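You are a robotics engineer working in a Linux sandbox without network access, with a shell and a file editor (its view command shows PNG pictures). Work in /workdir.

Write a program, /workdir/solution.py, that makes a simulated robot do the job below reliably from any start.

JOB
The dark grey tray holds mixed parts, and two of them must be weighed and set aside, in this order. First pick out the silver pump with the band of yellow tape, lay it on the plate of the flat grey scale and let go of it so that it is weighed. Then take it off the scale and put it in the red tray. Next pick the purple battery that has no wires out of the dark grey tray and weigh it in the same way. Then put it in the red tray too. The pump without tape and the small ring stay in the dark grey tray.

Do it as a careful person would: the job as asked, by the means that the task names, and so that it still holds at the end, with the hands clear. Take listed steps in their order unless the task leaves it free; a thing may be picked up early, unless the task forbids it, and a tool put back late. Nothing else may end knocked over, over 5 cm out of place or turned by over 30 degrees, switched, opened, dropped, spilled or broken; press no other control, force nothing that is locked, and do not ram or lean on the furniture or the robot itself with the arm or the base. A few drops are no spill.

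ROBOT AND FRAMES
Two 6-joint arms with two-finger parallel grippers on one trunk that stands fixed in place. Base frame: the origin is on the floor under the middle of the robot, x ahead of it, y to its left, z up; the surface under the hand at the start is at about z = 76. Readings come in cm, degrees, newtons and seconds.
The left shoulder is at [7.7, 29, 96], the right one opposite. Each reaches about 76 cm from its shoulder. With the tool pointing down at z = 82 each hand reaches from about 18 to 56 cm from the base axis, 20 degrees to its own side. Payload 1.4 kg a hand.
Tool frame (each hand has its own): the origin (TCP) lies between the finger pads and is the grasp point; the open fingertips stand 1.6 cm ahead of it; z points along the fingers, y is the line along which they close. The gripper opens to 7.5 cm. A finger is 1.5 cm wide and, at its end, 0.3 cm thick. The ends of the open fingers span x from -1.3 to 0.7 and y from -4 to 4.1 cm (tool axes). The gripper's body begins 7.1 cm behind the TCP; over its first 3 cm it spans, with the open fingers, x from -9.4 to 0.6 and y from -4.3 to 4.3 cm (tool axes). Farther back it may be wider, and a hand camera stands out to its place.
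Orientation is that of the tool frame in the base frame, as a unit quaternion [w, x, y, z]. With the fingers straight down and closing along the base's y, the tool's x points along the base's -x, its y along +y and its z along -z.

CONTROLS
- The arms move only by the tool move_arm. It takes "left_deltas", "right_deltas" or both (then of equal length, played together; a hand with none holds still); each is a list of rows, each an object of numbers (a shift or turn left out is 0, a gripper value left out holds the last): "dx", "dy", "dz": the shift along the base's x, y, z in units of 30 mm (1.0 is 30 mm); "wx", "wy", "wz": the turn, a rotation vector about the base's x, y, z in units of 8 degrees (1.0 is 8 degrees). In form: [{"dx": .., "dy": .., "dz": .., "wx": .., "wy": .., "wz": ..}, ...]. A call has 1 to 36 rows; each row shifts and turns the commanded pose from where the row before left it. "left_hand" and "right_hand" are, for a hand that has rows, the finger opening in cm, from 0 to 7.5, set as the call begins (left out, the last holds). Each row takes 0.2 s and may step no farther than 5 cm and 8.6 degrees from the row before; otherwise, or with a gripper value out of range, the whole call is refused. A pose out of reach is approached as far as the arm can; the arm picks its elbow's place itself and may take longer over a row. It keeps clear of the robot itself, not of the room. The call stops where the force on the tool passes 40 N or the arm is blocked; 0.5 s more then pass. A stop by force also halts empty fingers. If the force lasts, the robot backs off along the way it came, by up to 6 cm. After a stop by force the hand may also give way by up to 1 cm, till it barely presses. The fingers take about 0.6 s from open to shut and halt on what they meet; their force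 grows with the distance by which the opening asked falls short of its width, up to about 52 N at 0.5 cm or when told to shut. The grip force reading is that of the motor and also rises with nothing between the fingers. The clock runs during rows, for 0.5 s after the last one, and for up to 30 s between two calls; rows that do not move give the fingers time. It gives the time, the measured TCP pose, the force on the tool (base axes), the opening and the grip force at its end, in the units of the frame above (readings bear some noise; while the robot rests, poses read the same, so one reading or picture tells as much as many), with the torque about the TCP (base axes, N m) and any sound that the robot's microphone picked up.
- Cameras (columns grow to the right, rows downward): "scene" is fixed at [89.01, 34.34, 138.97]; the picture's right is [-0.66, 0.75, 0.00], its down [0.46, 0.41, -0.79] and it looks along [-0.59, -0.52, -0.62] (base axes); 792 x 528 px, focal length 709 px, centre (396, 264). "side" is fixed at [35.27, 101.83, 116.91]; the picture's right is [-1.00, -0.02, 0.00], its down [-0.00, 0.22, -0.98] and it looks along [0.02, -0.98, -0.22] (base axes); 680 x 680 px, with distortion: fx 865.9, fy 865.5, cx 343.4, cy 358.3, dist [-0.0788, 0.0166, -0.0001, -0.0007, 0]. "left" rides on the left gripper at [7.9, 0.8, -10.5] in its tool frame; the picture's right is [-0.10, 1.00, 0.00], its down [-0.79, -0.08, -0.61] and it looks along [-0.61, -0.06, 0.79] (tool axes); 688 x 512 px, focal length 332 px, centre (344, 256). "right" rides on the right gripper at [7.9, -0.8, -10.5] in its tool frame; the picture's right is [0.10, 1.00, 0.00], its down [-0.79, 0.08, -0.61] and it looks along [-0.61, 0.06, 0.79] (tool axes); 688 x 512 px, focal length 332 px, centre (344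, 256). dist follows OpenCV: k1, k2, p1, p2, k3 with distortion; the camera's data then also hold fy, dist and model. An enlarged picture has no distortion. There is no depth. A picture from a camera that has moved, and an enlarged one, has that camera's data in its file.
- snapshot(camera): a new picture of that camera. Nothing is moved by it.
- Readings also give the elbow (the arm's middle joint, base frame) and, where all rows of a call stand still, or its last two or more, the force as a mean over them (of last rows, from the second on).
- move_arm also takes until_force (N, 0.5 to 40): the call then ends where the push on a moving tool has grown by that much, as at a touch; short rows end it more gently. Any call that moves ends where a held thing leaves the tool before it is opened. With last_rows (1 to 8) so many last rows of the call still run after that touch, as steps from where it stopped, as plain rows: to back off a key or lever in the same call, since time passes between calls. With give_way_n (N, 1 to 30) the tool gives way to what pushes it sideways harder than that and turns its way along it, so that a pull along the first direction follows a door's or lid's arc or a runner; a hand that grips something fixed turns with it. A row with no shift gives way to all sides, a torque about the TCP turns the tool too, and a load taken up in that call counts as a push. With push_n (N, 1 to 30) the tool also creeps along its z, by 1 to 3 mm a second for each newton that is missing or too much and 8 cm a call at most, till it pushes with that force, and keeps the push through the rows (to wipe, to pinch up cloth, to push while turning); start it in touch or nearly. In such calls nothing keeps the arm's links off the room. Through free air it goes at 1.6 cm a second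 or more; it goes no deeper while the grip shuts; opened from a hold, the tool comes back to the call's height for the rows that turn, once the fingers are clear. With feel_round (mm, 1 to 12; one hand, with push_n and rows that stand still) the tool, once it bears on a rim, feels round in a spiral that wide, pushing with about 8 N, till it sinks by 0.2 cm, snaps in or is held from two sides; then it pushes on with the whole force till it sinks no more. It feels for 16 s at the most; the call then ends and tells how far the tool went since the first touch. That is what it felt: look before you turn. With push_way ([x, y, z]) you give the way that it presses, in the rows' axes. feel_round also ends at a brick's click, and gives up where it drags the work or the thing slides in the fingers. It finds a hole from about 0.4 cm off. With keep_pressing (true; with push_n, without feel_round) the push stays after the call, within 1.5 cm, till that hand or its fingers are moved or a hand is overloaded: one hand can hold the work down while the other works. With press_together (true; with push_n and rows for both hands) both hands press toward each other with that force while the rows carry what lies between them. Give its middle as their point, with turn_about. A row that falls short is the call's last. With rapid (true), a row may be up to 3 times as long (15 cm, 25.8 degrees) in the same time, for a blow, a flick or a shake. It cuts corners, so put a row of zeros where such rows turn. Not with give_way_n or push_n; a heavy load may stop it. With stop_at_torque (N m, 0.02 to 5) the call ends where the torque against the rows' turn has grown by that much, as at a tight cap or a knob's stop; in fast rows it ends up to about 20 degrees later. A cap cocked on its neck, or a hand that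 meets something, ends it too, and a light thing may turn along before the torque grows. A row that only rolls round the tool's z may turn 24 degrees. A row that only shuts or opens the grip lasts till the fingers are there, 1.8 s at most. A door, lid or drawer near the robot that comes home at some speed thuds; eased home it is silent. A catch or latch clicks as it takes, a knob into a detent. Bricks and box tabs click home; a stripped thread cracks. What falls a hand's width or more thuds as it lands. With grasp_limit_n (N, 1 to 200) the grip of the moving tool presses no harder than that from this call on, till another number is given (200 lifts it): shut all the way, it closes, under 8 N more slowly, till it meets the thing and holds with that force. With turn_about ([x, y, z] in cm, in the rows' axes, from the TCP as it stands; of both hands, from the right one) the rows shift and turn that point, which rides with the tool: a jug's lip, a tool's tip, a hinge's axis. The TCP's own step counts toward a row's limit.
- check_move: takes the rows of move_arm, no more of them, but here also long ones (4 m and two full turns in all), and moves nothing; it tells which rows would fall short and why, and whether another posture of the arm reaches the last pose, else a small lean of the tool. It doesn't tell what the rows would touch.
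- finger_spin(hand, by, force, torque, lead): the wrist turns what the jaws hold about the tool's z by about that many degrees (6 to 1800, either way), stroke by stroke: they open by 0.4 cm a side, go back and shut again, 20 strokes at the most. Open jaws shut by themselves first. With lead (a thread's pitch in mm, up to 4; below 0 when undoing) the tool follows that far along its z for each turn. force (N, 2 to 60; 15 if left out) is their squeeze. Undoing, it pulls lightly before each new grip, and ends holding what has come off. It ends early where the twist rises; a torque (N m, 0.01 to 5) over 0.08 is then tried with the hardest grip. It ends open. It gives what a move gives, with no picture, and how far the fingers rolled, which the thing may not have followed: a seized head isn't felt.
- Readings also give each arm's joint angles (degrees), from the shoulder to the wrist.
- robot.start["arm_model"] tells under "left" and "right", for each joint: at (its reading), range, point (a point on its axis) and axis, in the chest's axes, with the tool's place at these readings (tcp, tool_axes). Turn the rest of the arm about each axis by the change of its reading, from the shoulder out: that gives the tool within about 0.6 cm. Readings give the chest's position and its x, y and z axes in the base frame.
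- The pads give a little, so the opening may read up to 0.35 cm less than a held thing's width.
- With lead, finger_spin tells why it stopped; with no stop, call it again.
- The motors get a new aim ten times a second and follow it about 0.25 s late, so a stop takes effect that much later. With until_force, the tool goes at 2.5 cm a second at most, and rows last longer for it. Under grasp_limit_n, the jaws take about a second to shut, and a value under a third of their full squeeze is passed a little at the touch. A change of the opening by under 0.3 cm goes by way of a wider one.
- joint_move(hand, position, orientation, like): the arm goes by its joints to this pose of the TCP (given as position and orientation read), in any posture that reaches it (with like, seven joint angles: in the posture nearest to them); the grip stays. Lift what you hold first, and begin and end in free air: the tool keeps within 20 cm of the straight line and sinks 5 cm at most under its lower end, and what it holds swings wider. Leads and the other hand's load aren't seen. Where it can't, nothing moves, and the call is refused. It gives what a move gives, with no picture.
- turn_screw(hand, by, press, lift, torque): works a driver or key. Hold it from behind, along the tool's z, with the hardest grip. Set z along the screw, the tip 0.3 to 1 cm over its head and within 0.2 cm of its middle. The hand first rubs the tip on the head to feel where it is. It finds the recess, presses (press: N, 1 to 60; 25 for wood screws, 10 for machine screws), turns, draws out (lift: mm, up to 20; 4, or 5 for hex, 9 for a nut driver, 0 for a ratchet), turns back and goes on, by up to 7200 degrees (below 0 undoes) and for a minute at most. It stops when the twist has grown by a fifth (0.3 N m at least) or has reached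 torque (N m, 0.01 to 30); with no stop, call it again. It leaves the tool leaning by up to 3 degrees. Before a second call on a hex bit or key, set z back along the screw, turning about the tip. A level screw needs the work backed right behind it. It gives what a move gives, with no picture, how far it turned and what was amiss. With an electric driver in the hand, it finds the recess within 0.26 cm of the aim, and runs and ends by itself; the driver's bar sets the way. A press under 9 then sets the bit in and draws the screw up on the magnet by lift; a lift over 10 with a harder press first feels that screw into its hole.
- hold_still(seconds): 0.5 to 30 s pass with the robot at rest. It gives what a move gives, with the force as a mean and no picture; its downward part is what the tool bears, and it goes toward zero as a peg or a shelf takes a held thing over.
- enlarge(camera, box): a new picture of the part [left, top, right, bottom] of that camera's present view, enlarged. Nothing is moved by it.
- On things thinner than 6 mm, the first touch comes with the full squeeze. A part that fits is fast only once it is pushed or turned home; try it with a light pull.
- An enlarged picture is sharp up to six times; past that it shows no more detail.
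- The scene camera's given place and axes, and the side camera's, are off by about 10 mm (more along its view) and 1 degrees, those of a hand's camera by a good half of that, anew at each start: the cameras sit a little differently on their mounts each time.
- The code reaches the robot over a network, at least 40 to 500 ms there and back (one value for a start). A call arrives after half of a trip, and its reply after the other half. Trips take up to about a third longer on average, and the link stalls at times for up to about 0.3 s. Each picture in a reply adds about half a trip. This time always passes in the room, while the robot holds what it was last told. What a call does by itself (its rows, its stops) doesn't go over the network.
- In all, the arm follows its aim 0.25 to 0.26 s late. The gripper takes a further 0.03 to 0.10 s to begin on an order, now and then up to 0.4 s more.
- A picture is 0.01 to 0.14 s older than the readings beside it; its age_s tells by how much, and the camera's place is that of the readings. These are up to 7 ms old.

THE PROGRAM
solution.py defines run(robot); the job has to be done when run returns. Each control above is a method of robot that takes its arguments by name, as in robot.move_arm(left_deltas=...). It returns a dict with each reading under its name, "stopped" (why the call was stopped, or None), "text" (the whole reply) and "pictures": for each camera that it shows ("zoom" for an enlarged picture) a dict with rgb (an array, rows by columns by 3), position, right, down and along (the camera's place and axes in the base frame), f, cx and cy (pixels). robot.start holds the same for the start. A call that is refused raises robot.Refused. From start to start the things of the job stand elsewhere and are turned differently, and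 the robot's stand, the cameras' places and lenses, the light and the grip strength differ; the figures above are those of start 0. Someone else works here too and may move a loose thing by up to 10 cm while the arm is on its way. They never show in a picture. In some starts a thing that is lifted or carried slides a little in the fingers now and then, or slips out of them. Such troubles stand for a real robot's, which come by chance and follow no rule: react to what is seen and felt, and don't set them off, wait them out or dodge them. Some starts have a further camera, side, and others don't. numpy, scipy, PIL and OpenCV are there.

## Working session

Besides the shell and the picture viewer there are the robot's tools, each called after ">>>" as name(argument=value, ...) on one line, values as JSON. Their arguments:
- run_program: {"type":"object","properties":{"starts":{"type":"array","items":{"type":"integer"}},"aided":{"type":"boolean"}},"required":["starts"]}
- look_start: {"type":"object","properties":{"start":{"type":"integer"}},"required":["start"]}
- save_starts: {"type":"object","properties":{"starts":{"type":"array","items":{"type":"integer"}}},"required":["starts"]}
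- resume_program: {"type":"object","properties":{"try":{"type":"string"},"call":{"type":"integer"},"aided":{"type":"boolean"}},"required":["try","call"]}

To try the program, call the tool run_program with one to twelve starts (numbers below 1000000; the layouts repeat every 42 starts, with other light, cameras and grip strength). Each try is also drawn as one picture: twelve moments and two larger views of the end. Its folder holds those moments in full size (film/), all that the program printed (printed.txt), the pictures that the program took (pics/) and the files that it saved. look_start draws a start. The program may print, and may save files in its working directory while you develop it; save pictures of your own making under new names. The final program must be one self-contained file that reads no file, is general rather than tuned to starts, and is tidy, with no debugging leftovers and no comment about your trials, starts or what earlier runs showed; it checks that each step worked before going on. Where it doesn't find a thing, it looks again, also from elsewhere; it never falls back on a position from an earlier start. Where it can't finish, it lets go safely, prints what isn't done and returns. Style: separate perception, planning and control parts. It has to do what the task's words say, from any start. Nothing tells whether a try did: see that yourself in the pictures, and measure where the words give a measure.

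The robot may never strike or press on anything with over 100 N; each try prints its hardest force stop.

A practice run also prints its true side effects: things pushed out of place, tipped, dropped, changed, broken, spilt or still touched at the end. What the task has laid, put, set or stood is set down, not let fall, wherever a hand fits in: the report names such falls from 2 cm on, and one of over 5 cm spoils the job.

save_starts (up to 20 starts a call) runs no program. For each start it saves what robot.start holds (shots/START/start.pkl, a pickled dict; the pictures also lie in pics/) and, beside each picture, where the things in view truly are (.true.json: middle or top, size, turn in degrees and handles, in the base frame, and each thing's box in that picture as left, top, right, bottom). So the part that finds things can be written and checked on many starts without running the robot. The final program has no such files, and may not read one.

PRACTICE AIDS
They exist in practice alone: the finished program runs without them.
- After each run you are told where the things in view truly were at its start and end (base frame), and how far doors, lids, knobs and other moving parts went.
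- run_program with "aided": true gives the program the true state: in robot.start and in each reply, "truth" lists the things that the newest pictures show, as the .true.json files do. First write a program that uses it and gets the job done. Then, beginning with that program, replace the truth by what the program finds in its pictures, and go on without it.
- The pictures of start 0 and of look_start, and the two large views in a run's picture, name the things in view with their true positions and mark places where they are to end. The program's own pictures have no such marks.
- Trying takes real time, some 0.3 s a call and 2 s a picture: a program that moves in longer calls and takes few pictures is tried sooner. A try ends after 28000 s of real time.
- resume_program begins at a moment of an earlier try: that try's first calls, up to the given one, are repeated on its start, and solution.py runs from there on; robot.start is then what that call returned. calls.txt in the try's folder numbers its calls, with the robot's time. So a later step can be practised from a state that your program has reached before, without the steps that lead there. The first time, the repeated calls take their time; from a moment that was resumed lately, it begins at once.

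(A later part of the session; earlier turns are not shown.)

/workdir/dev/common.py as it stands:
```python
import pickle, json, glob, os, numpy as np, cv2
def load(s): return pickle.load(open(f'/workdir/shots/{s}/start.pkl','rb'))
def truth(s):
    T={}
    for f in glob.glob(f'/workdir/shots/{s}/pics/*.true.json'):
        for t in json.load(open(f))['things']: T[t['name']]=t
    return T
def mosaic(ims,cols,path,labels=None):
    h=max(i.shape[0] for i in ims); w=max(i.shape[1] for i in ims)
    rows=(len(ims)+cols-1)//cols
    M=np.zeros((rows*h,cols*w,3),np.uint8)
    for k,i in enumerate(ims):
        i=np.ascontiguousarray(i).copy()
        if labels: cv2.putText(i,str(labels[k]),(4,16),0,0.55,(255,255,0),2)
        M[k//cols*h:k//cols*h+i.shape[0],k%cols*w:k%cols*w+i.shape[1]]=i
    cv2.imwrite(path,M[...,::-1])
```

View /tmp/sc0.png

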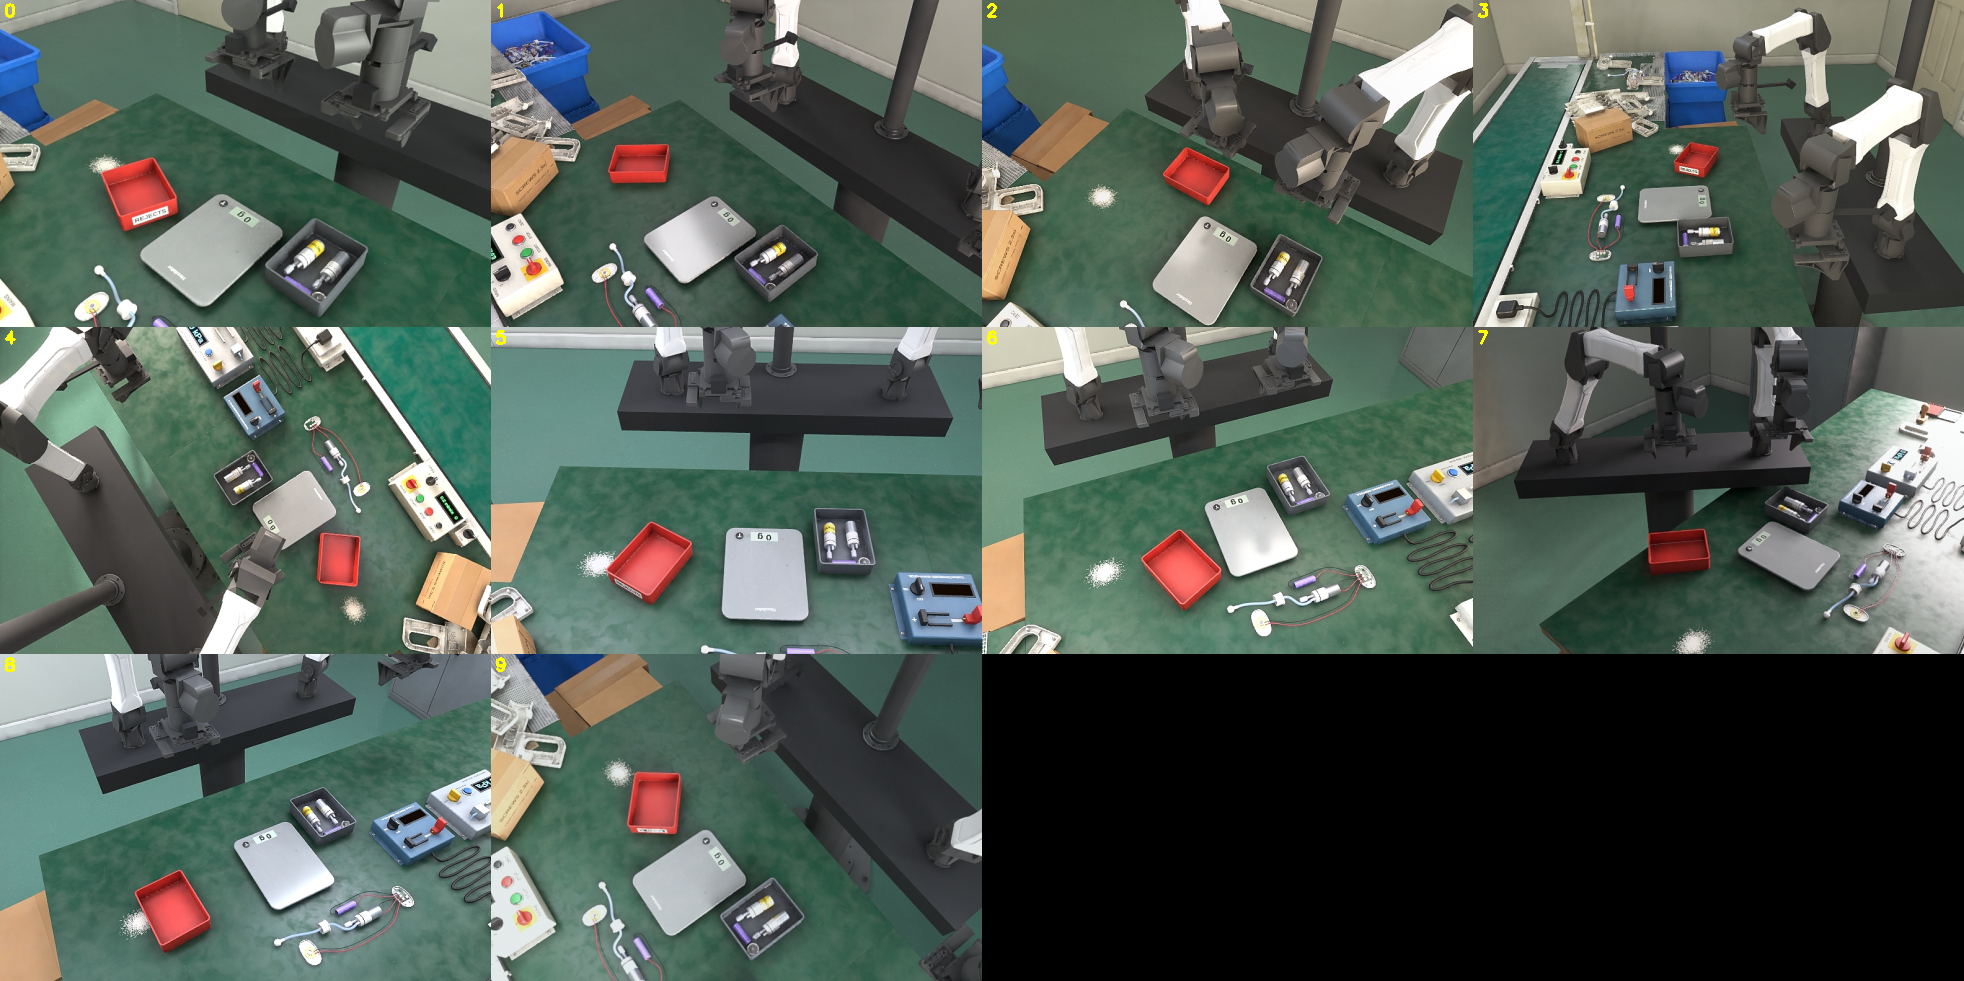

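View /tmp/le0.png

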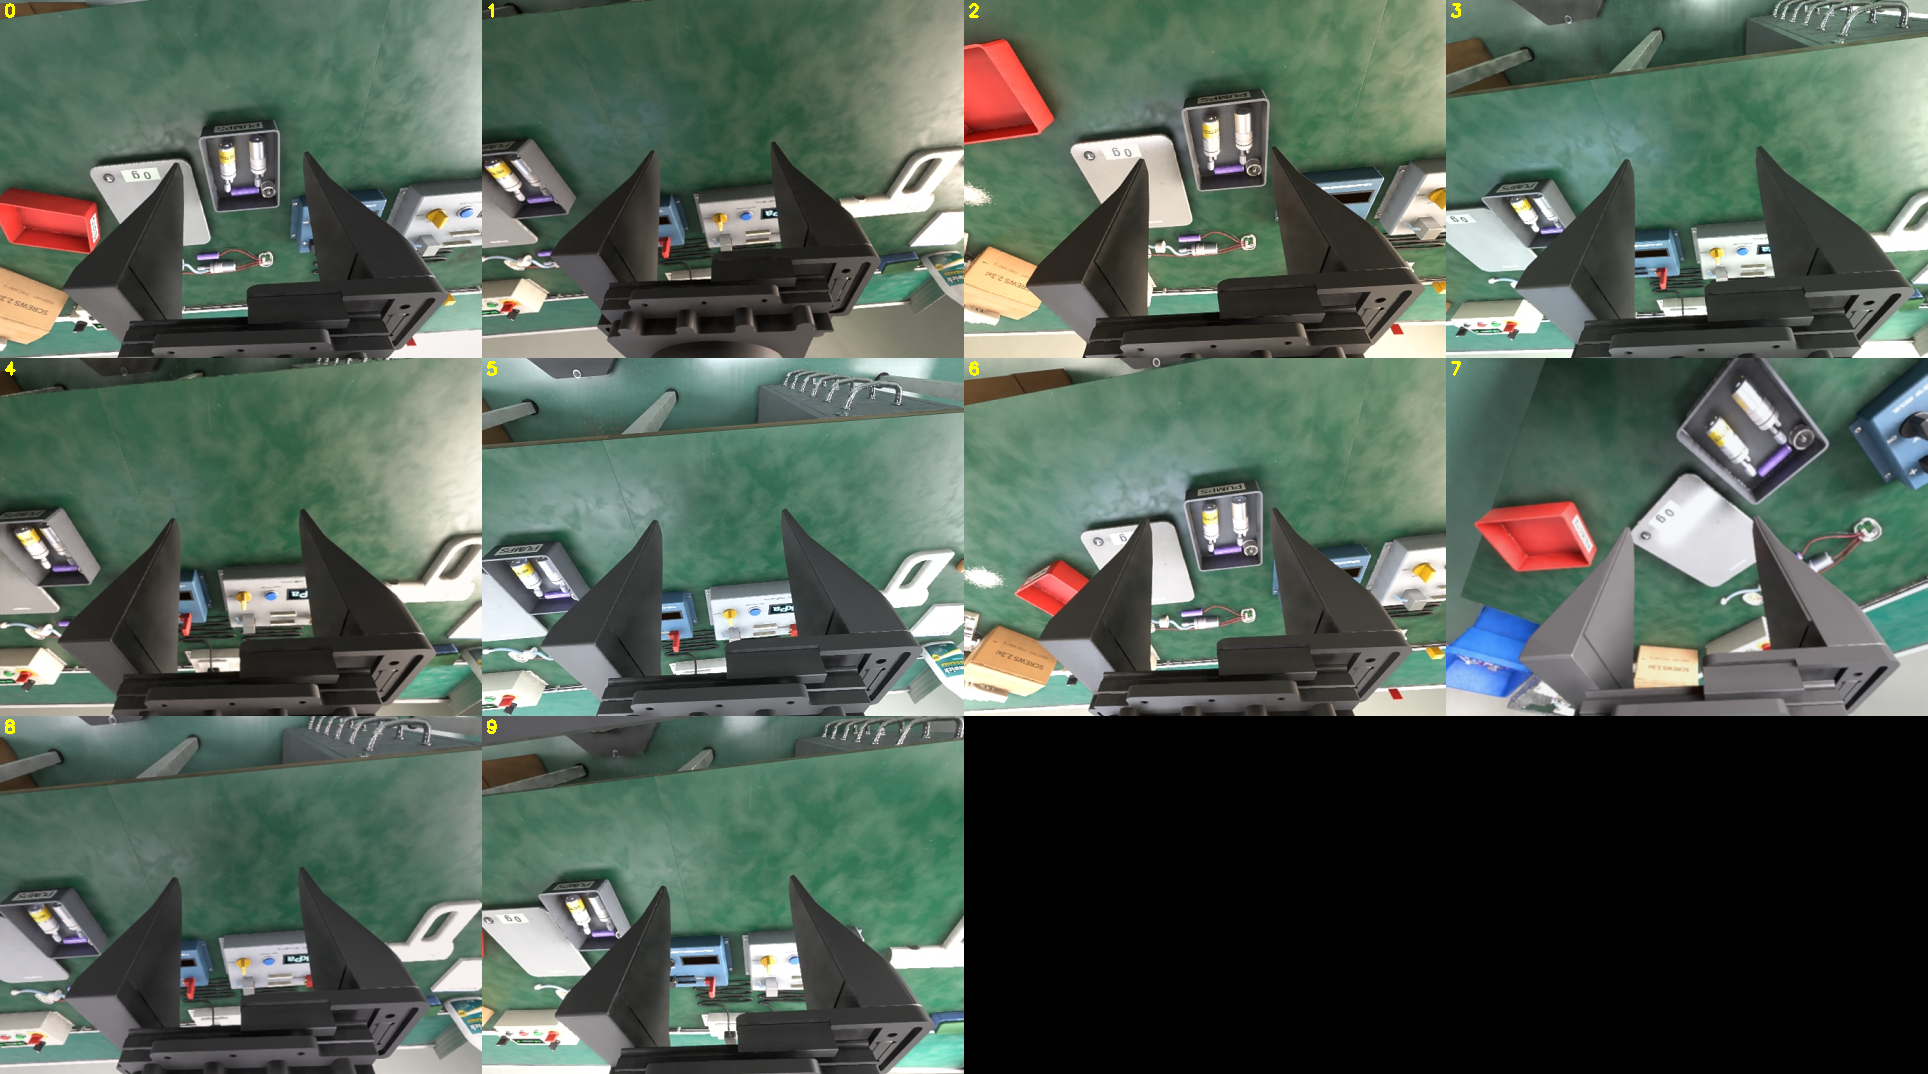

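```bash
cd /workdir/dev; python3 -c "
from common import *
for s in range(30):
    T=truth(s); S=load(s)
    g=lambda n:(T[n]['centre'][:2],T[n]['yaw']) if n in T else None
    P=S['pictures']
    print(s, 'side' in P, g('pump tray'),g('yellow-taped pump'),g('bench scale'),g('reject tray'), 'f',P['left']['f'],P['right']['f'],P['scene']['f'],P['left']['rgb'].shape[:2],P['scene']['rgb'].shape[:2],'dist' in P['left'],'dist' in P['scene'],np.round(P['scene']['position']), T['pump tray']['centre'][2])
"
```

```text
0 True ([45.0, 12.0], -90.0) ([45.0, 9.5], -4.0) ([53.0, -5.0], -90.0) ([53.4, -25.7], 158.0) f 332.1 332.1 709.4 (512, 688) (528, 792) False False [ 89.  34. 139.] 78.0
1 True ([45.0, 7.0], -90.0) ([45.0, 4.5], -4.0) ([53.0, -10.0], -90.0) ([50.3, -40.9], 50.0) f 332.1 332.1 725.3 (512, 688) (528, 792) False False [ 91.  48. 159.] 78.0
2 True ([40.0, 17.0], -90.0) ([40.0, 14.5], -4.0) ([48.0, 0.0], -90.0) ([28.1, -16.5], 1.0) f 332.1 332.1 561.2 (512, 688) (528, 792) False False [ 70.  20. 158.] 78.0
3 True ([50.0, 12.0], -90.0) ([50.0, 9.5], -4.0) ([58.0, -5.0], -90.0) ([49.5, -29.4], 154.0) f 332.1 332.1 725.3 (512, 688) (528, 792) False False [ 56. 107. 163.] 78.0
4 True ([45.0, 7.0], -90.0) ([45.0, 4.5], -4.0) ([53.0, -10.0], -90.0) ([55.9, -29.8], 141.0) f 332.1 332.1 571.1 (512, 688) (528, 792) False False [ 39.  -6. 188.] 78.0
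5 True ([50.0, 12.0], -90.0) ([50.0, 9.5], -4.0) ([58.0, -5.0], -90.0) ([56.8, -29.0], 61.0) f 332.1 332.1 725.3 (512, 688) (528, 792) False False [110.  -9. 160.] 78.0
6 True ([45.0, 17.0], -90.0) ([45.0, 14.5], -4.0) ([53.0, 0.0], -90.0) ([57.7, -18.5], -67.0) f 332.1 332.1 570.0 (512, 688) (528, 792) False False [ 95. -21. 153.] 78.0
7 True ([26.9, 36.8], -45.0) ([28.6, 35.0], 41.0) ([44.5, 30.4], -45.0) ([41.6, 2.2], -178.0) f 332.1 332.1 725.3 (512, 688) (528, 792) False False [126.   3. 156.] 78.0
8 True ([50.0, 7.0], -90.0) ([50.0, 4.5], -4.0) ([58.0, -10.0], -90.0) ([58.2, -38.2], -85.0) f 332.1 332.1 619.2 (512, 688) (528, 792) False False [104. -43. 156.] 78.0
9 True ([45.0, 17.0], -90.0) ([45.0, 14.5], -4.0) ([53.0, 0.0], -90.0) ([48.7, -21.3], 141.0) f 332.1 332.1 725.3 (512, 688) (528, 792) False False [ 62.  31. 178.] 78.0
10 True ([45.0, 7.0], -90.0) ([45.0, 4.5], -4.0) ([53.0, -10.0], -90.0) ([37.7, -35.3], -121.0) f 332.1 332.1 725.3 (512, 688) (528, 792) False False [ 43.  66. 157.] 78.0
11 True ([50.0, 12.0], -90.0) ([50.0, 9.5], -4.0) ([58.0, -5.0], -90.0) ([38.6, -27.6], -155.0) f 332.1 332.1 635.3 (512, 688) (528, 792) False False [102.  -8. 156.] 78.0
12 True ([26.9, 36.8], -45.0) ([28.6, 35.0], 41.0) ([44.5, 30.4], -45.0) ([45.3, 3.6], -86.0) f 332.1 332.1 613.7 (512, 688) (528, 792) False False [ 90.  -2. 145.] 78.0
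13 True ([50.0, 12.0], -90.0) ([50.0, 9.5], -4.0) ([58.0, -5.0], -90.0) ([49.8, -27.0], -14.0) f 332.1 332.1 653.0 (512, 688) (528, 792) False False [ 95. -53. 133.] 78.0
14 True ([40.0, 7.0], -90.0) ([40.0, 4.5], -4.0) ([48.0, -10.0], -90.0) ([40.9, -28.9], -14.0) f 332.1 332.1 725.3 (512, 688) (528, 792) False False [ 55.  55. 164.] 78.0
15 True ([45.0, 12.0], -90.0) ([45.0, 9.5], -4.0) ([53.0, -5.0], -90.0) ([44.0, -24.5], -43.0) f 332.1 332.1 568.2 (512, 688) (528, 792) False False [ 12.  56. 161.] 78.0
16 True ([50.0, 17.0], -90.0) ([50.0, 14.5], -4.0) ([58.0, 0.0], -90.0) ([60.9, -21.5], 117.0) f 332.1 332.1 634.3 (512, 688) (528, 792) False False [104. -20. 160.] 78.0
17 True ([45.0, 7.0], -90.0) ([45.0, 4.5], -4.0) ([53.0, -10.0], -90.0) ([43.4, -37.2], 13.0) f 332.1 332.1 558.8 (512, 688) (528, 792) False False [ 63. -51. 168.] 78.0
18 True ([45.0, 7.0], -90.0) ([45.0, 4.5], -4.0) ([53.0, -10.0], -90.0) ([47.8, -40.2], -55.0) f 332.1 332.1 651.8 (512, 688) (528, 792) False False [ 99. -43. 157.] 78.0
19 True ([45.0, 22.0], -90.0) ([45.0, 19.5], -4.0) ([53.0, 5.0], -90.0) ([40.8, -23.8], 78.0) f 332.1 332.1 665.7 (512, 688) (528, 792) False False [ 86.  -8. 158.] 78.0
20 True ([45.0, 17.0], -90.0) ([45.0, 14.5], -4.0) ([53.0, 0.0], -90.0) ([48.6, -27.6], 30.0) f 332.1 332.1 725.3 (512, 688) (528, 792) False False [ 66.  73. 150.] 78.0
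21 True ([50.0, 12.0], -90.0) ([50.0, 9.5], -4.0) ([58.0, -5.0], -90.0) ([59.9, -31.1], 46.0) f 332.1 332.1 725.3 (512, 688) (528, 792) False False [100. -13. 171.] 78.0
22 True ([40.0, 12.0], -90.0) ([40.0, 9.5], -4.0) ([48.0, -5.0], -90.0) ([39.2, -36.1], -114.0) f 332.1 332.1 725.3 (512, 688) (528, 792) False False [ 87.  60. 141.] 78.0
23 True ([45.0, 7.0], -90.0) ([45.0, 4.5], -4.0) ([53.0, -10.0], -90.0) ([42.4, -39.0], 64.0) f 332.1 332.1 679.7 (512, 688) (528, 792) False False [ 97. -48. 152.] 78.0
24 True ([50.0, 12.0], -90.0) ([50.0, 9.5], -4.0) ([58.0, -5.0], -90.0) ([54.3, -33.4], -8.0) f 332.1 332.1 591.6 (512, 688) (528, 792) False False [ 90. -45. 161.] 78.0
25 True ([50.0, 7.0], -90.0) ([50.0, 4.5], -4.0) ([58.0, -10.0], -90.0) ([48.7, -38.8], -157.0) f 332.1 332.1 725.3 (512, 688) (528, 792) False False [111.  17. 157.] 78.0
26 True ([50.0, 7.0], -90.0) ([50.0, 4.5], -4.0) ([58.0, -10.0], -90.0) ([37.3, -33.6], -117.0) f 332.1 332.1 660.0 (512, 688) (528, 792) False False [ 60.  -9. 181.] 78.0
27 True ([50.0, 12.0], -90.0) ([50.0, 9.5], -4.0) ([58.0, -5.0], -90.0) ([41.0, -30.3], -131.0) f 332.1 332.1 694.3 (512, 688) (528, 792) False False [ 84.  52. 156.] 78.0
28 True ([45.0, 12.0], -90.0) ([45.0, 9.5], -4.0) ([53.0, -5.0], -90.0) ([46.9, -25.0], 132.0) f 332.1 332.1 725.3 (512, 688) (528, 792) False False [113. -29. 177.] 78.0
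29 True ([50.0, 12.0], -90.0) ([50.0, 9.5], -4.0) ([58.0, -5.0], -90.0) ([48.9, -26.0], 125.0) f 332.1 332.1 635.4 (512, 688) (528, 792) False False [ 98.   3. 148.] 78.0
```

View /tmp/sc1.png

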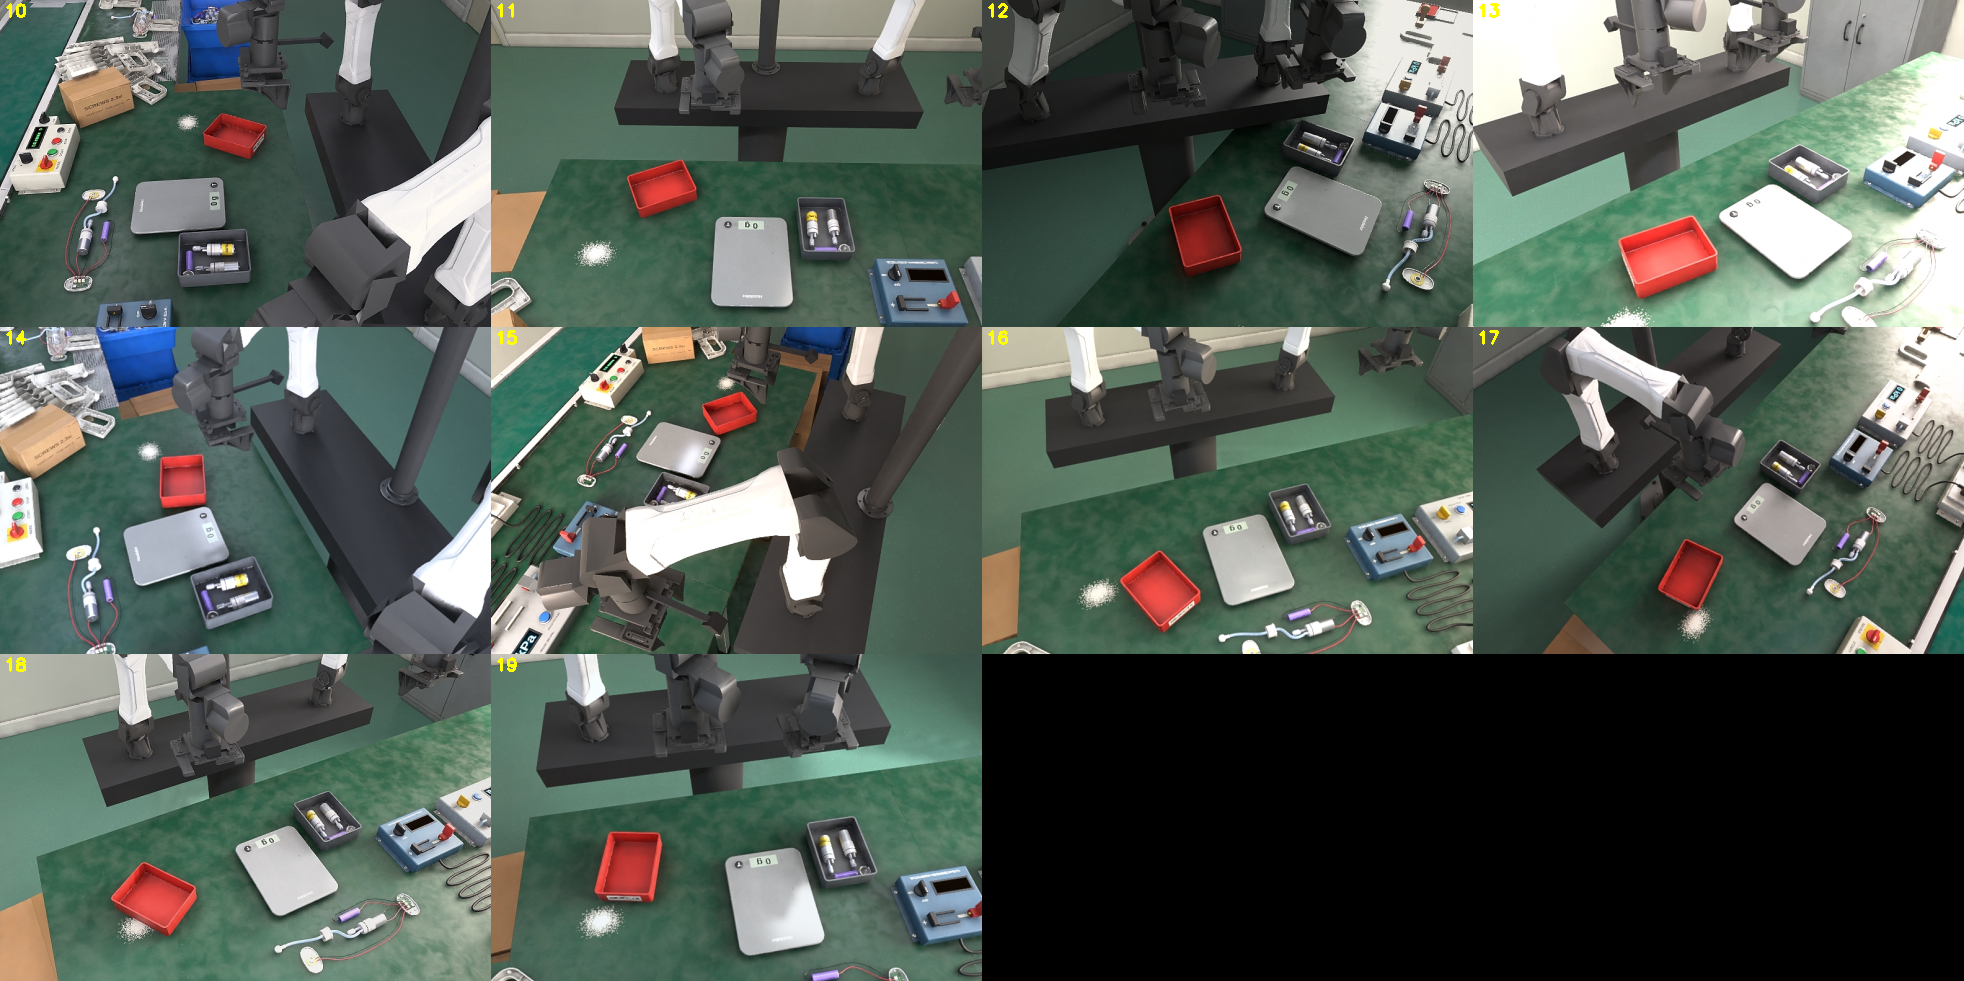

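View /tmp/sc2.png

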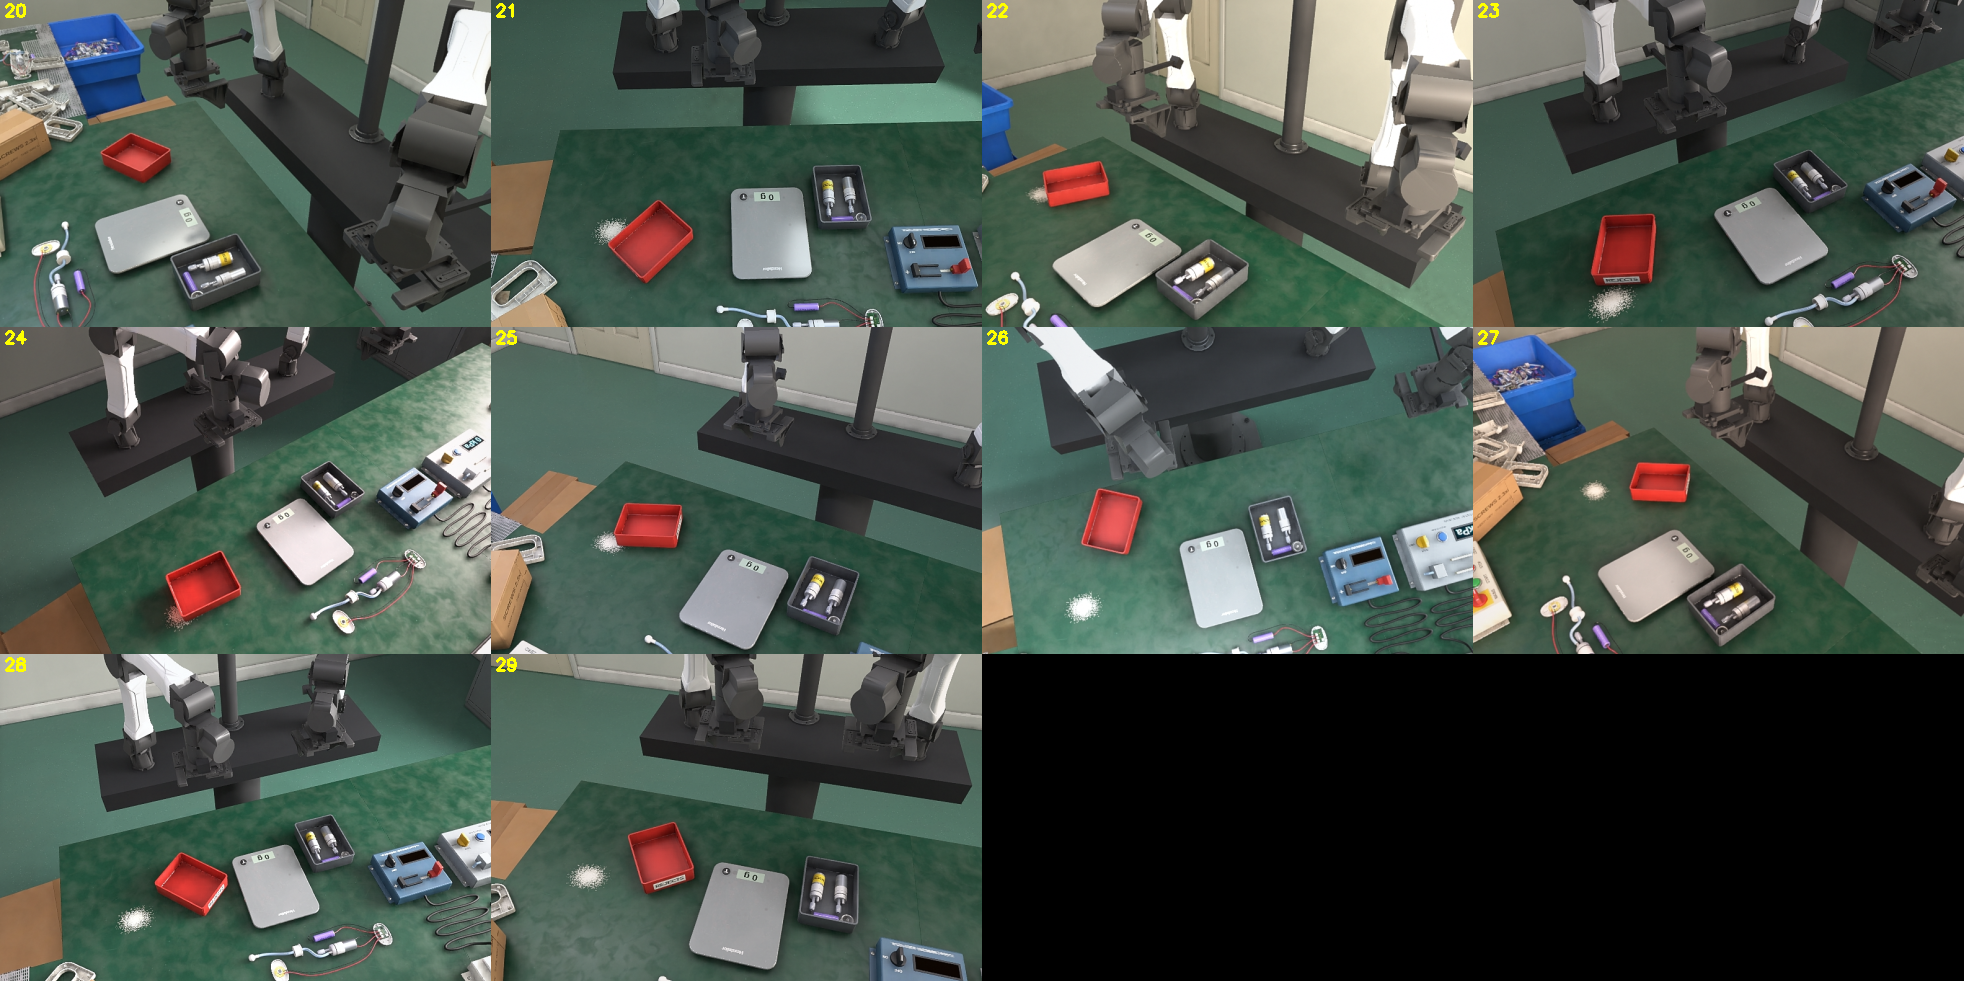

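```bash
cd /workdir; cat > solution.py <<'E'
import numpy as np, pickle, time
from scipy.spatial.transform import Rotation as Rot
def pose(r,h):
    q=r[h+'_orientation']; return np.array(r[h+'_position']), Rot.from_quat([q[1],q[2],q[3],q[0]])
def rows(dp,rv,n=None):
    n=n or max(1,int(np.ceil(max(np.linalg.norm(dp)/2.5,np.linalg.norm(rv)/7))))
    return [dict(dx=dp[0]/3/n,dy=dp[1]/3/n,dz=dp[2]/3/n,wx=rv[0]/8/n,wy=rv[1]/8/n,wz=rv[2]/8/n)]*n
def run(robot):
    log=[]
    def show(tag,r):
        print(tag,r['t'],r['left_position'],np.round(pose(r,'left')[1].as_matrix()[:,2],3),r['left_wrist_force'],r['left_gripper_width'],r['left_gripper_force'],r['left_joint angles'],r['stopped'],list(r.get('pictures',{})))
        log.append((tag,r))
    r=robot.start; show('start',r)
    print([a for a in dir(robot) if not a.startswith('_')])
    r=robot.enlarge(camera='side',box=[290,230,460,400]); print(r['text'], list(r))
    r=robot.enlarge(camera='scene',box=[500,110,710,250])
    r=robot.move_arm(left_deltas=rows([12,-3,-8],[0,0,0])); show('a',r); print(r['text'])
    r=robot.move_arm(left_deltas=rows([0,0,0],[0,0,0],2)); show('zero',r)
    r=robot.move_arm(left_deltas=rows([0,0,0],[0,0,0],2),left_hand=4); show('zero',r)
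    r=robot.snapshot(camera='left'); print(r['text'], list(r))
    r=robot.move_arm(left_deltas=rows([0,0,-5],[0,0,0])); show('down',r)
    r=robot.snapshot(camera='left')
    r=robot.enlarge(camera='left',box=[230,150,460,320])
    print({k:v for k,v in r['pictures']['zoom'].items() if k!='rgb'}, r['pictures']['zoom']['rgb'].shape)
    for i in range(4):
        r=robot.move_arm(left_deltas=rows([0.3,0,0],[0,0,0])); show('x+.3',r)
    for i in range(4):
        r=robot.move_arm(left_deltas=rows([0,0.3,0],[0,0,0])); show('y+.3',r)
    for i in range(4):
        r=robot.move_arm(left_deltas=rows([0,-0.3,0],[0,0,0])); show('y-.3',r)
    r=robot.move_arm(left_deltas=rows([0,0,3],[0,0,90]),left_hand=3); show('yaw',r)
    r=robot.snapshot(camera='left')
    r=robot.enlarge(camera='side',box=[150,300,400,550])
    r=robot.move_arm(left_deltas=rows([0,0,0],[0,0,0],4),left_hand=0); show('shut',r)
    r=robot.snapshot(camera='left')
    r=robot.enlarge(camera='side',box=[150,300,400,550])
    r=robot.check_move(left_deltas=[dict(dx=8)]); print(r)
    print(robot.start.get('truth'))
E
```

```text
(no output)
```

>>> run_program(starts=[0], aided=true)

```text
start 0: the program ran to its end; ended at 23 s after 28 calls; force stops 0; side effects: none; picture: runs/003_start0/film.png
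truly, at the start (base frame, cm): yellow-taped pump middle [45.0, 9.5, 77.5], turned -4.0 degrees; bench scale pan top [54.8, -5.0, 77.8], turned -90.0 degrees; reject tray middle [53.4, -25.7, 78.0], turned 158.0 degrees; bare battery cell middle [50.4, 11.9, 77.0], turned -89.0 degrees; bare pump middle [44.4, 14.6, 77.5], turned 0.0 degrees; bench scale tare button middle [44.4, -10.5, 77.9], slid to -0.0 (shut 0.0, open 0.2); pump tray middle [45.0, 12.0, 78.0], turned -90.0 degrees; spare bottle collar middle [50.6, 16.1, 77.1], turned -90.0 degrees; bench scale middle [53.0, -5.0, 76.9], turned -90.0 degrees; charger power switch middle [57.6, 25.0, 80.5], turned to 0.0 degrees (shut 0.0, open 90.0); charger contact slide middle [64.0, 33.6, 81.4], slid to 1.6 (shut 0.0, open 1.6)
truly, at the end (base frame, cm): yellow-taped pump middle [45.0, 9.5, 77.5], turned -4.0 degrees; bench scale pan top [54.8, -5.0, 77.8], turned -90.0 degrees; reject tray middle [53.4, -25.7, 78.0], turned 158.0 degrees; bare battery cell middle [50.4, 11.9, 77.0], turned -89.0 degrees; pump tray middle [45.0, 12.0, 78.0], turned -90.0 degrees; bare pump middle [44.4, 14.6, 77.5], turned 0.0 degrees; spare bottle collar middle [50.6, 16.1, 77.1], turned -90.0 degrees; bench scale middle [53.0, -5.0, 76.9], turned -90.0 degrees; charger power switch middle [57.6, 25.0, 80.5], turned to 0.0 degrees (shut 0.0, open 90.0); bench scale tare button middle [44.4, -10.5, 77.9], slid to -0.0 (shut 0.0, open 0.2); black cell lead middle [69.2, 5.6, 76.3]; red cell lead middle [70.6, 9.2, 76.4]; laid-out set's battery cell middle [69.9, 1.5, 76.7], turned 90.0 degrees; black motor lead middle [72.9, 10.9, 76.9]; charger contact slide middle [64.0, 33.6, 81.4], slid to 1.6 (shut 0.0, open 1.6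); laid-out set's switch panel middle [73.5, 15.0, 76.4], turned 0.0 degrees
truly, parts that move: bench scale tare button slides from 0 (shut) to 2 (open) mm: -0 at the start, -0 to -0 on the way, -0 at the end; charger power switch turns from 0 (shut) to 90 (open) degrees: 0 at the start, 0 to 0 on the way, 0 at the end; charger contact slide slides from 0 (shut) to 16 (open) mm: 16 at the start, 16 to 16 on the way, 16 at the end
2, 76.8], [68.6, -1.7, 76.2], [69.8, -2.0, 76.6]], 'top_z': 76.8}, {'name': 'red cell lead', 'centre': [70.6, 9.2, 76.4], 'corners': [[72.7, 14.2, 76.8], [72.7, 14.2, 76.8], [69.9, 4.1, 76.8], [69.9, 4.1, 76.8]], 'top_z': 76.8}, {'name': "laid-out set's battery cell", 'centre': [69.9, 1.5, 76.7], 'size': [5.0, 1.5, 1.4], 'yaw': 90.0, 'tilt': 0, 'foot_top_z': [76.0, 77.4]}, {'name': 'black motor lead', 'centre': [72.9, 10.9, 76.9], 'corners': [[73.1, 7.6, 77.2], [73.2, 14.2, 76.8], [73.2, 14.2, 76.8], [73.1, 7.6, 77.2]], 'top_z': 77.2}, {'name': 'charger contact slide', 'centre': [64.0, 33.6, 81.4], 'handles': [[64.0, 33.8, 82.7]], 'moves': 'slides', 'axis': [0.0, 1.0, 0.0], 'now': 1.6, 'shut_open': [0.0, 1.6]}, {'name': "laid-out set's switch panel", 'centre': [73.5, 15.0, 76.4], 'size': [5.6, 3.4, 0.8], 'yaw': 0.0, 'tilt': 0, 'foot_top_z': [76.0, 76.8]}], 'pictures': {}}
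[{'name': 'yellow-taped pump', 'centre': [45.0, 9.5, 77.5], 'size': [9.4, 2.4, 2.4], 'yaw': -4.0, 'tilt': 0, 'foot_top_z': [76.3, 78.7]}, {'name': 'bench scale pan', 'top': [54.8, -5.0, 77.8], 'size': [14.6, 14.0], 'yaw': -90.0}, {'name': 'reject tray', 'centre': [53.4, -25.7, 78.0], 'size': [11.5, 15.0, 4.0], 'yaw': 158.0, 'tilt': 0, 'foot_top_z': [76.0, 80.0]}, {'name': 'bare battery cell', 'centre': [50.4, 11.9, 77.0], 'size': [5.0, 1.5, 1.4], 'yaw': -89.0, 'tilt': 0, 'foot_top_z': [76.3, 77.7]}, {'name': 'bare pump', 'centre': [44.4, 14.6, 77.5], 'size': [9.4, 2.4, 2.4], 'yaw': 0.0, 'tilt': 0, 'foot_top_z': [76.3, 78.7]}, {'name': 'bench scale tare button', 'centre': [44.4, -10.5, 77.9], 'handles': [[44.4, -10.5, 78.1]], 'moves': 'slides', 'axis': [0.0, 0.0, -1.0], 'now': -0.0, 'shut_open': [0.0, 0.2]}, {'name': 'pump tray', 'centre': [45.0, 12.0, 78.0], 'size': [11.5, 15.0, 4.0], 'yaw': -90.0, 'tilt': 0, 'foot_top_z': [76.0, 80.0]}, {'name': 'spare bottle collar', 'centre': [50.6, 16.1, 77.1], 'size': [2.7, 2.7, 1.7], 'yaw': -90.0, 'tilt': 0, 'foot_top_z': [76.3, 78.0]}, {'name': 'bench scale', 'centre': [53.0, -5.0, 76.9], 'size': [17.0, 22.0, 1.8], 'yaw': -90.0, 'tilt': 0, 'foot_top_z': [76.0, 77.8]}, {'name': 'charger power switch', 'centre': [57.6, 25.0, 80.5], 'handles': [[57.6, 25.0, 81.1]], 'moves': 'turns', 'axis': [0.0, 0.0, -1.0], 'pivot': [57.6, 25.0, 79.5], 'now': 0.0, 'shut_open': [0.0, 90.0]}, {'name': 'charger contact slide', 'centre': [64.0, 33.6, 81.4], 'handles': [[64.0, 33.8, 82.7]], 'moves': 'slides', 'axis': [0.0, 1.0, 0.0], 'now': 1.6, 'shut_open': [0.0, 1.6]}]
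```

```bash
cd /workdir; ls runs/003_start0 runs/003_start0/pics; cut -c1-400 runs/003_start0/printed.txt | head -90; cat runs/003_start0/calls.txt | cut -c1-150 | head -12
```

```text
runs/003_start0:
calls.txt
film
film.png
pics
printed.txt
solution.py

runs/003_start0/pics:
000_left.json
000_left.png
000_right.json
000_right.png
000_scene.json
000_scene.png
000_side.json
000_side.png
001_zoom.json
001_zoom.png
002_zoom.json
002_zoom.png
006_left.json
006_left.png
009_left.json
009_left.png
010_zoom.json
010_zoom.png
026_left.json
026_left.png
027_zoom.json
027_zoom.png
030_left.json
030_left.png
031_zoom.json
031_zoom.png
start 0.0 [30.87, 12.33, 99.2] [ 0.002 -0.01  -1.   ] [1.0, 0.0, 0.5] 7.51 0.1 [30.9, 15.1, 0.0, 84.6, 79.9, 89.6, 30.7] None ['scene', 'right', 'left', 'side']
['Refused', 'start']
3.99 times; it has an f, cx and cy of its own ['stopped', 'text', '3.99 times; it has an f, cx and cy of its own', 'truth', 'pictures']
a 2.4 [42.71, 9.23, 91.4] [ 0.01  -0.014 -1.   ] [-9.5, 4.3, -1.8] 7.51 0.0 [26.7, 44.4, 0.0, 57.9, 76.8, 89.6, 26.6] None []
t: 2.4
left_position: [42.71, 9.23, 91.4]
left_orientation: [0.005, 0.001, 1.0, -0.007]
left_wrist_force: [-9.5, 4.3, -1.8]
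left_torque: [-0.04, -0.06, 0.03]
left_gripper_width: 7.51
left_gripper_force: 0.0
left_joint angles: [26.7, 44.4, 0.0, 57.9, 76.8, 89.6, 26.6]
left_elbow: [24.09, 20.99, 114.89]
right_position: [30.89, -12.72, 99.12]
right_orientation: [0.001, -0.002, 1.0, -0.003]
right_wrist_force: [0.1, -0.1, -0.3]
right_torque: [0.0, 0.02, 0.0]
right_gripper_width: 7.51
right_gripper_force: 0.1
right_joint angles: [30.7, 15.0, 0.0, 84.9, 80.1, 90.4, 30.5]
right_elbow: [13.48, -25.59, 121.29]
left joints allow a turn about the tool's z of: [150.0, -90.0]
chest position: [-0.0, -0.0, 95.99]
chest axes: [[1.0, 0.0, 0.0], [0.0, 1.0, 0.0], [0.0, 0.0, 1.0]]
zero 3.4 [42.73, 9.22, 91.4] [ 0.012 -0.014 -1.   ] [-7.1, 2.4, -1.7] 7.51 0.0 [26.7, 44.4, 0.0, 57.9, 76.7, 89.6, 26.6] None []
zero 4.7 [42.76, 9.24, 91.4] [ 0.012 -0.014 -1.   ] [-5.8, 1.5, -0.1] 3.99 0.1 [26.6, 44.4, 0.0, 57.9, 76.7, 89.5, 26.6] None []
taken ['stopped', 'text', 'taken', 'truth', 'pictures']
down 6.0 [42.87, 9.14, 86.98] [ 0.014 -0.016 -1.   ] [0.5, 0.2, 2.8] 3.99 0.1 [26.7, 45.4, 0.0, 66.4, 67.2, 89.5, 26.6] None []
{'position': array([34.77, 10.02, 97.36]), 'right': array([ 0.0988,  0.9951, -0.0139]), 'down': array([ 0.7785, -0.0685,  0.6239]), 'along': array([ 0.6199, -0.0725, -0.7813]), 'f': 993.4, 'cx': 341.0, 'cy': 318.8, 'age_s': 0.047} (512, 688, 3)
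x+.3 7.3 [42.93, 9.34, 86.47] [ 0.004 -0.01  -1.   ] [-7.5, 3.6, -2.2] 3.99 0.1 [26.4, 46.3, 0.0, 66.0, 67.3, 89.5, 26.4] None []
x+.3 8.1 [43.39, 9.2, 86.52] [ 0.01  -0.014 -1.   ] [-0.8, -0.5, -0.4] 3.99 0.1 [26.3, 47.1, 0.0, 64.4, 67.6, 89.5, 26.3] None []
x+.3 9.0 [43.67, 9.26, 86.46] [ 0.008 -0.014 -1.   ] [-6.5, 2.5, -0.1] 3.99 0.0 [26.1, 47.8, 0.0, 63.3, 68.2, 89.5, 26.1] None []
x+.3 9.9 [43.98, 9.29, 86.57] [ 0.01  -0.014 -1.   ] [-5.9, 2.9, -0.3] 3.99 0.0 [25.9, 48.4, 0.0, 61.9, 68.8, 89.5, 25.9] None []
y+.3 10.9 [44.11, 9.44, 86.61] [ 0.012 -0.014 -1.   ] [2.2, -1.6, 0.6] 3.99 0.0 [25.6, 48.4, 0.0, 61.9, 68.8, 89.5, 25.7] None []
y+.3 11.8 [44.1, 9.74, 86.44] [ 0.006 -0.012 -1.   ] [1.9, -0.6, 1.2] 3.99 0.0 [25.3, 48.4, 0.0, 62.2, 68.7, 89.5, 25.4] None []
y+.3 12.6 [43.96, 10.16, 86.18] [-0.004 -0.006 -1.   ] [-3.1, 1.1, -0.2] 3.99 0.0 [24.9, 48.4, 0.0, 62.9, 68.6, 89.6, 25.0] None []
y+.3 13.5 [44.02, 10.45, 86.04] [-0.004 -0.006 -1.   ] [3.3, -2.3, 1.1] 3.99 0.0 [24.6, 48.4, 0.0, 63.3, 68.4, 89.6, 24.7] None []
y-.3 14.3 [43.96, 10.36, 86.03] [-0.006 -0.006 -1.   ] [-3.6, 1.5, -1.4] 3.99 0.0 [24.7, 48.4, 0.0, 63.3, 68.4, 89.6, 24.7] None []
y-.3 15.2 [44.0, 10.18, 86.14] [-0.002 -0.008 -1.   ] [-9.7, 5.4, -1.7] 3.99 0.1 [24.9, 48.4, 0.0, 63.0, 68.4, 89.5, 24.8] None []
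y-.3 16.1 [44.15, 9.77, 86.53] [ 0.008 -0.012 -1.   ] [-6.2, 2.1, 0.2] 3.99 0.1 [25.3, 48.4, 0.0, 62.0, 68.8, 89.6, 25.1] None []
y-.3 16.9 [44.12, 9.45, 86.54] [ 0.008 -0.012 -1.   ] [-7.6, 4.1, -1.4] 3.99 0.0 [25.7, 48.8, 0.0, 61.3, 69.2, 89.6, 25.4] None []
yaw 20.2 [44.05, 9.4, 88.77] [-0.007  0.004 -1.   ] [5.2, -1.4, 0.2] 3.0 0.1 [23.1, 34.2, 0.0, 81.0, 65.2, 90.1, 112.6] None []
shut 22.3 [44.07, 9.39, 88.76] [-0.007  0.004 -1.   ] [4.3, -2.1, -0.1] 0.0 40.2 [23.1, 34.2, 0.0, 81.0, 65.2, 90.1, 112.9] None []
{'stopped': None, 'text': 'left hand would fall short: row 1 (row 1: joint 4 at its end (1 is at the shoulder); short by 14.3 cm and 0.0 degrees; no clear posture reaches the last pose from here)', 'left hand would fall short': 'row 1 (row 1: joint 4 at its end (1 is at the shoulder); short by 14.3 cm and 0.0 degrees; no clear posture reaches the last pose from here)', 'truth': [{'name': 'yellow-t
[{'name': 'yellow-taped pump', 'centre': [45.0, 9.5, 77.5], 'size': [9.4, 2.4, 2.4], 'yaw': -4.0, 'tilt': 0, 'foot_top_z': [76.3, 78.7]}, {'name': 'bench scale pan', 'top': [54.8, -5.0, 77.8], 'size': [14.6, 14.0], 'yaw': -90.0}, {'name': 'reject tray', 'centre': [53.4, -25.7, 78.0], 'size': [11.5, 15.0, 4.0], 'yaw': 158.0, 'tilt': 0, 'foot_top_z': [76.0, 80.0]}, {'name': 'bare battery cell', 'cen
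1 0.2 s enlarge
2 0.4 s enlarge
3 2.4 s move_arm
4 3.4 s move_arm
5 4.7 s move_arm
6 4.8 s snapshot
7 6.0 s move_arm
8 6.1 s snapshot
9 6.3 s enlarge
10 7.3 s move_arm
11 8.1 s move_arm
12 9.0 s move_arm
```

```bash
cd /workdir/dev; python3 -c "
from common import *
p='/workdir/runs/003_start0/pics/'
n=['001_zoom','002_zoom','009_left','010_zoom','026_left','027_zoom','030_left','031_zoom']
mosaic([cv2.resize(cv2.imread(p+k+'.png')[...,::-1],None,fx=1,fy=1) for k in n[:6]],3,'/tmp/a.png',n)
"
```

```text
(no output)
```

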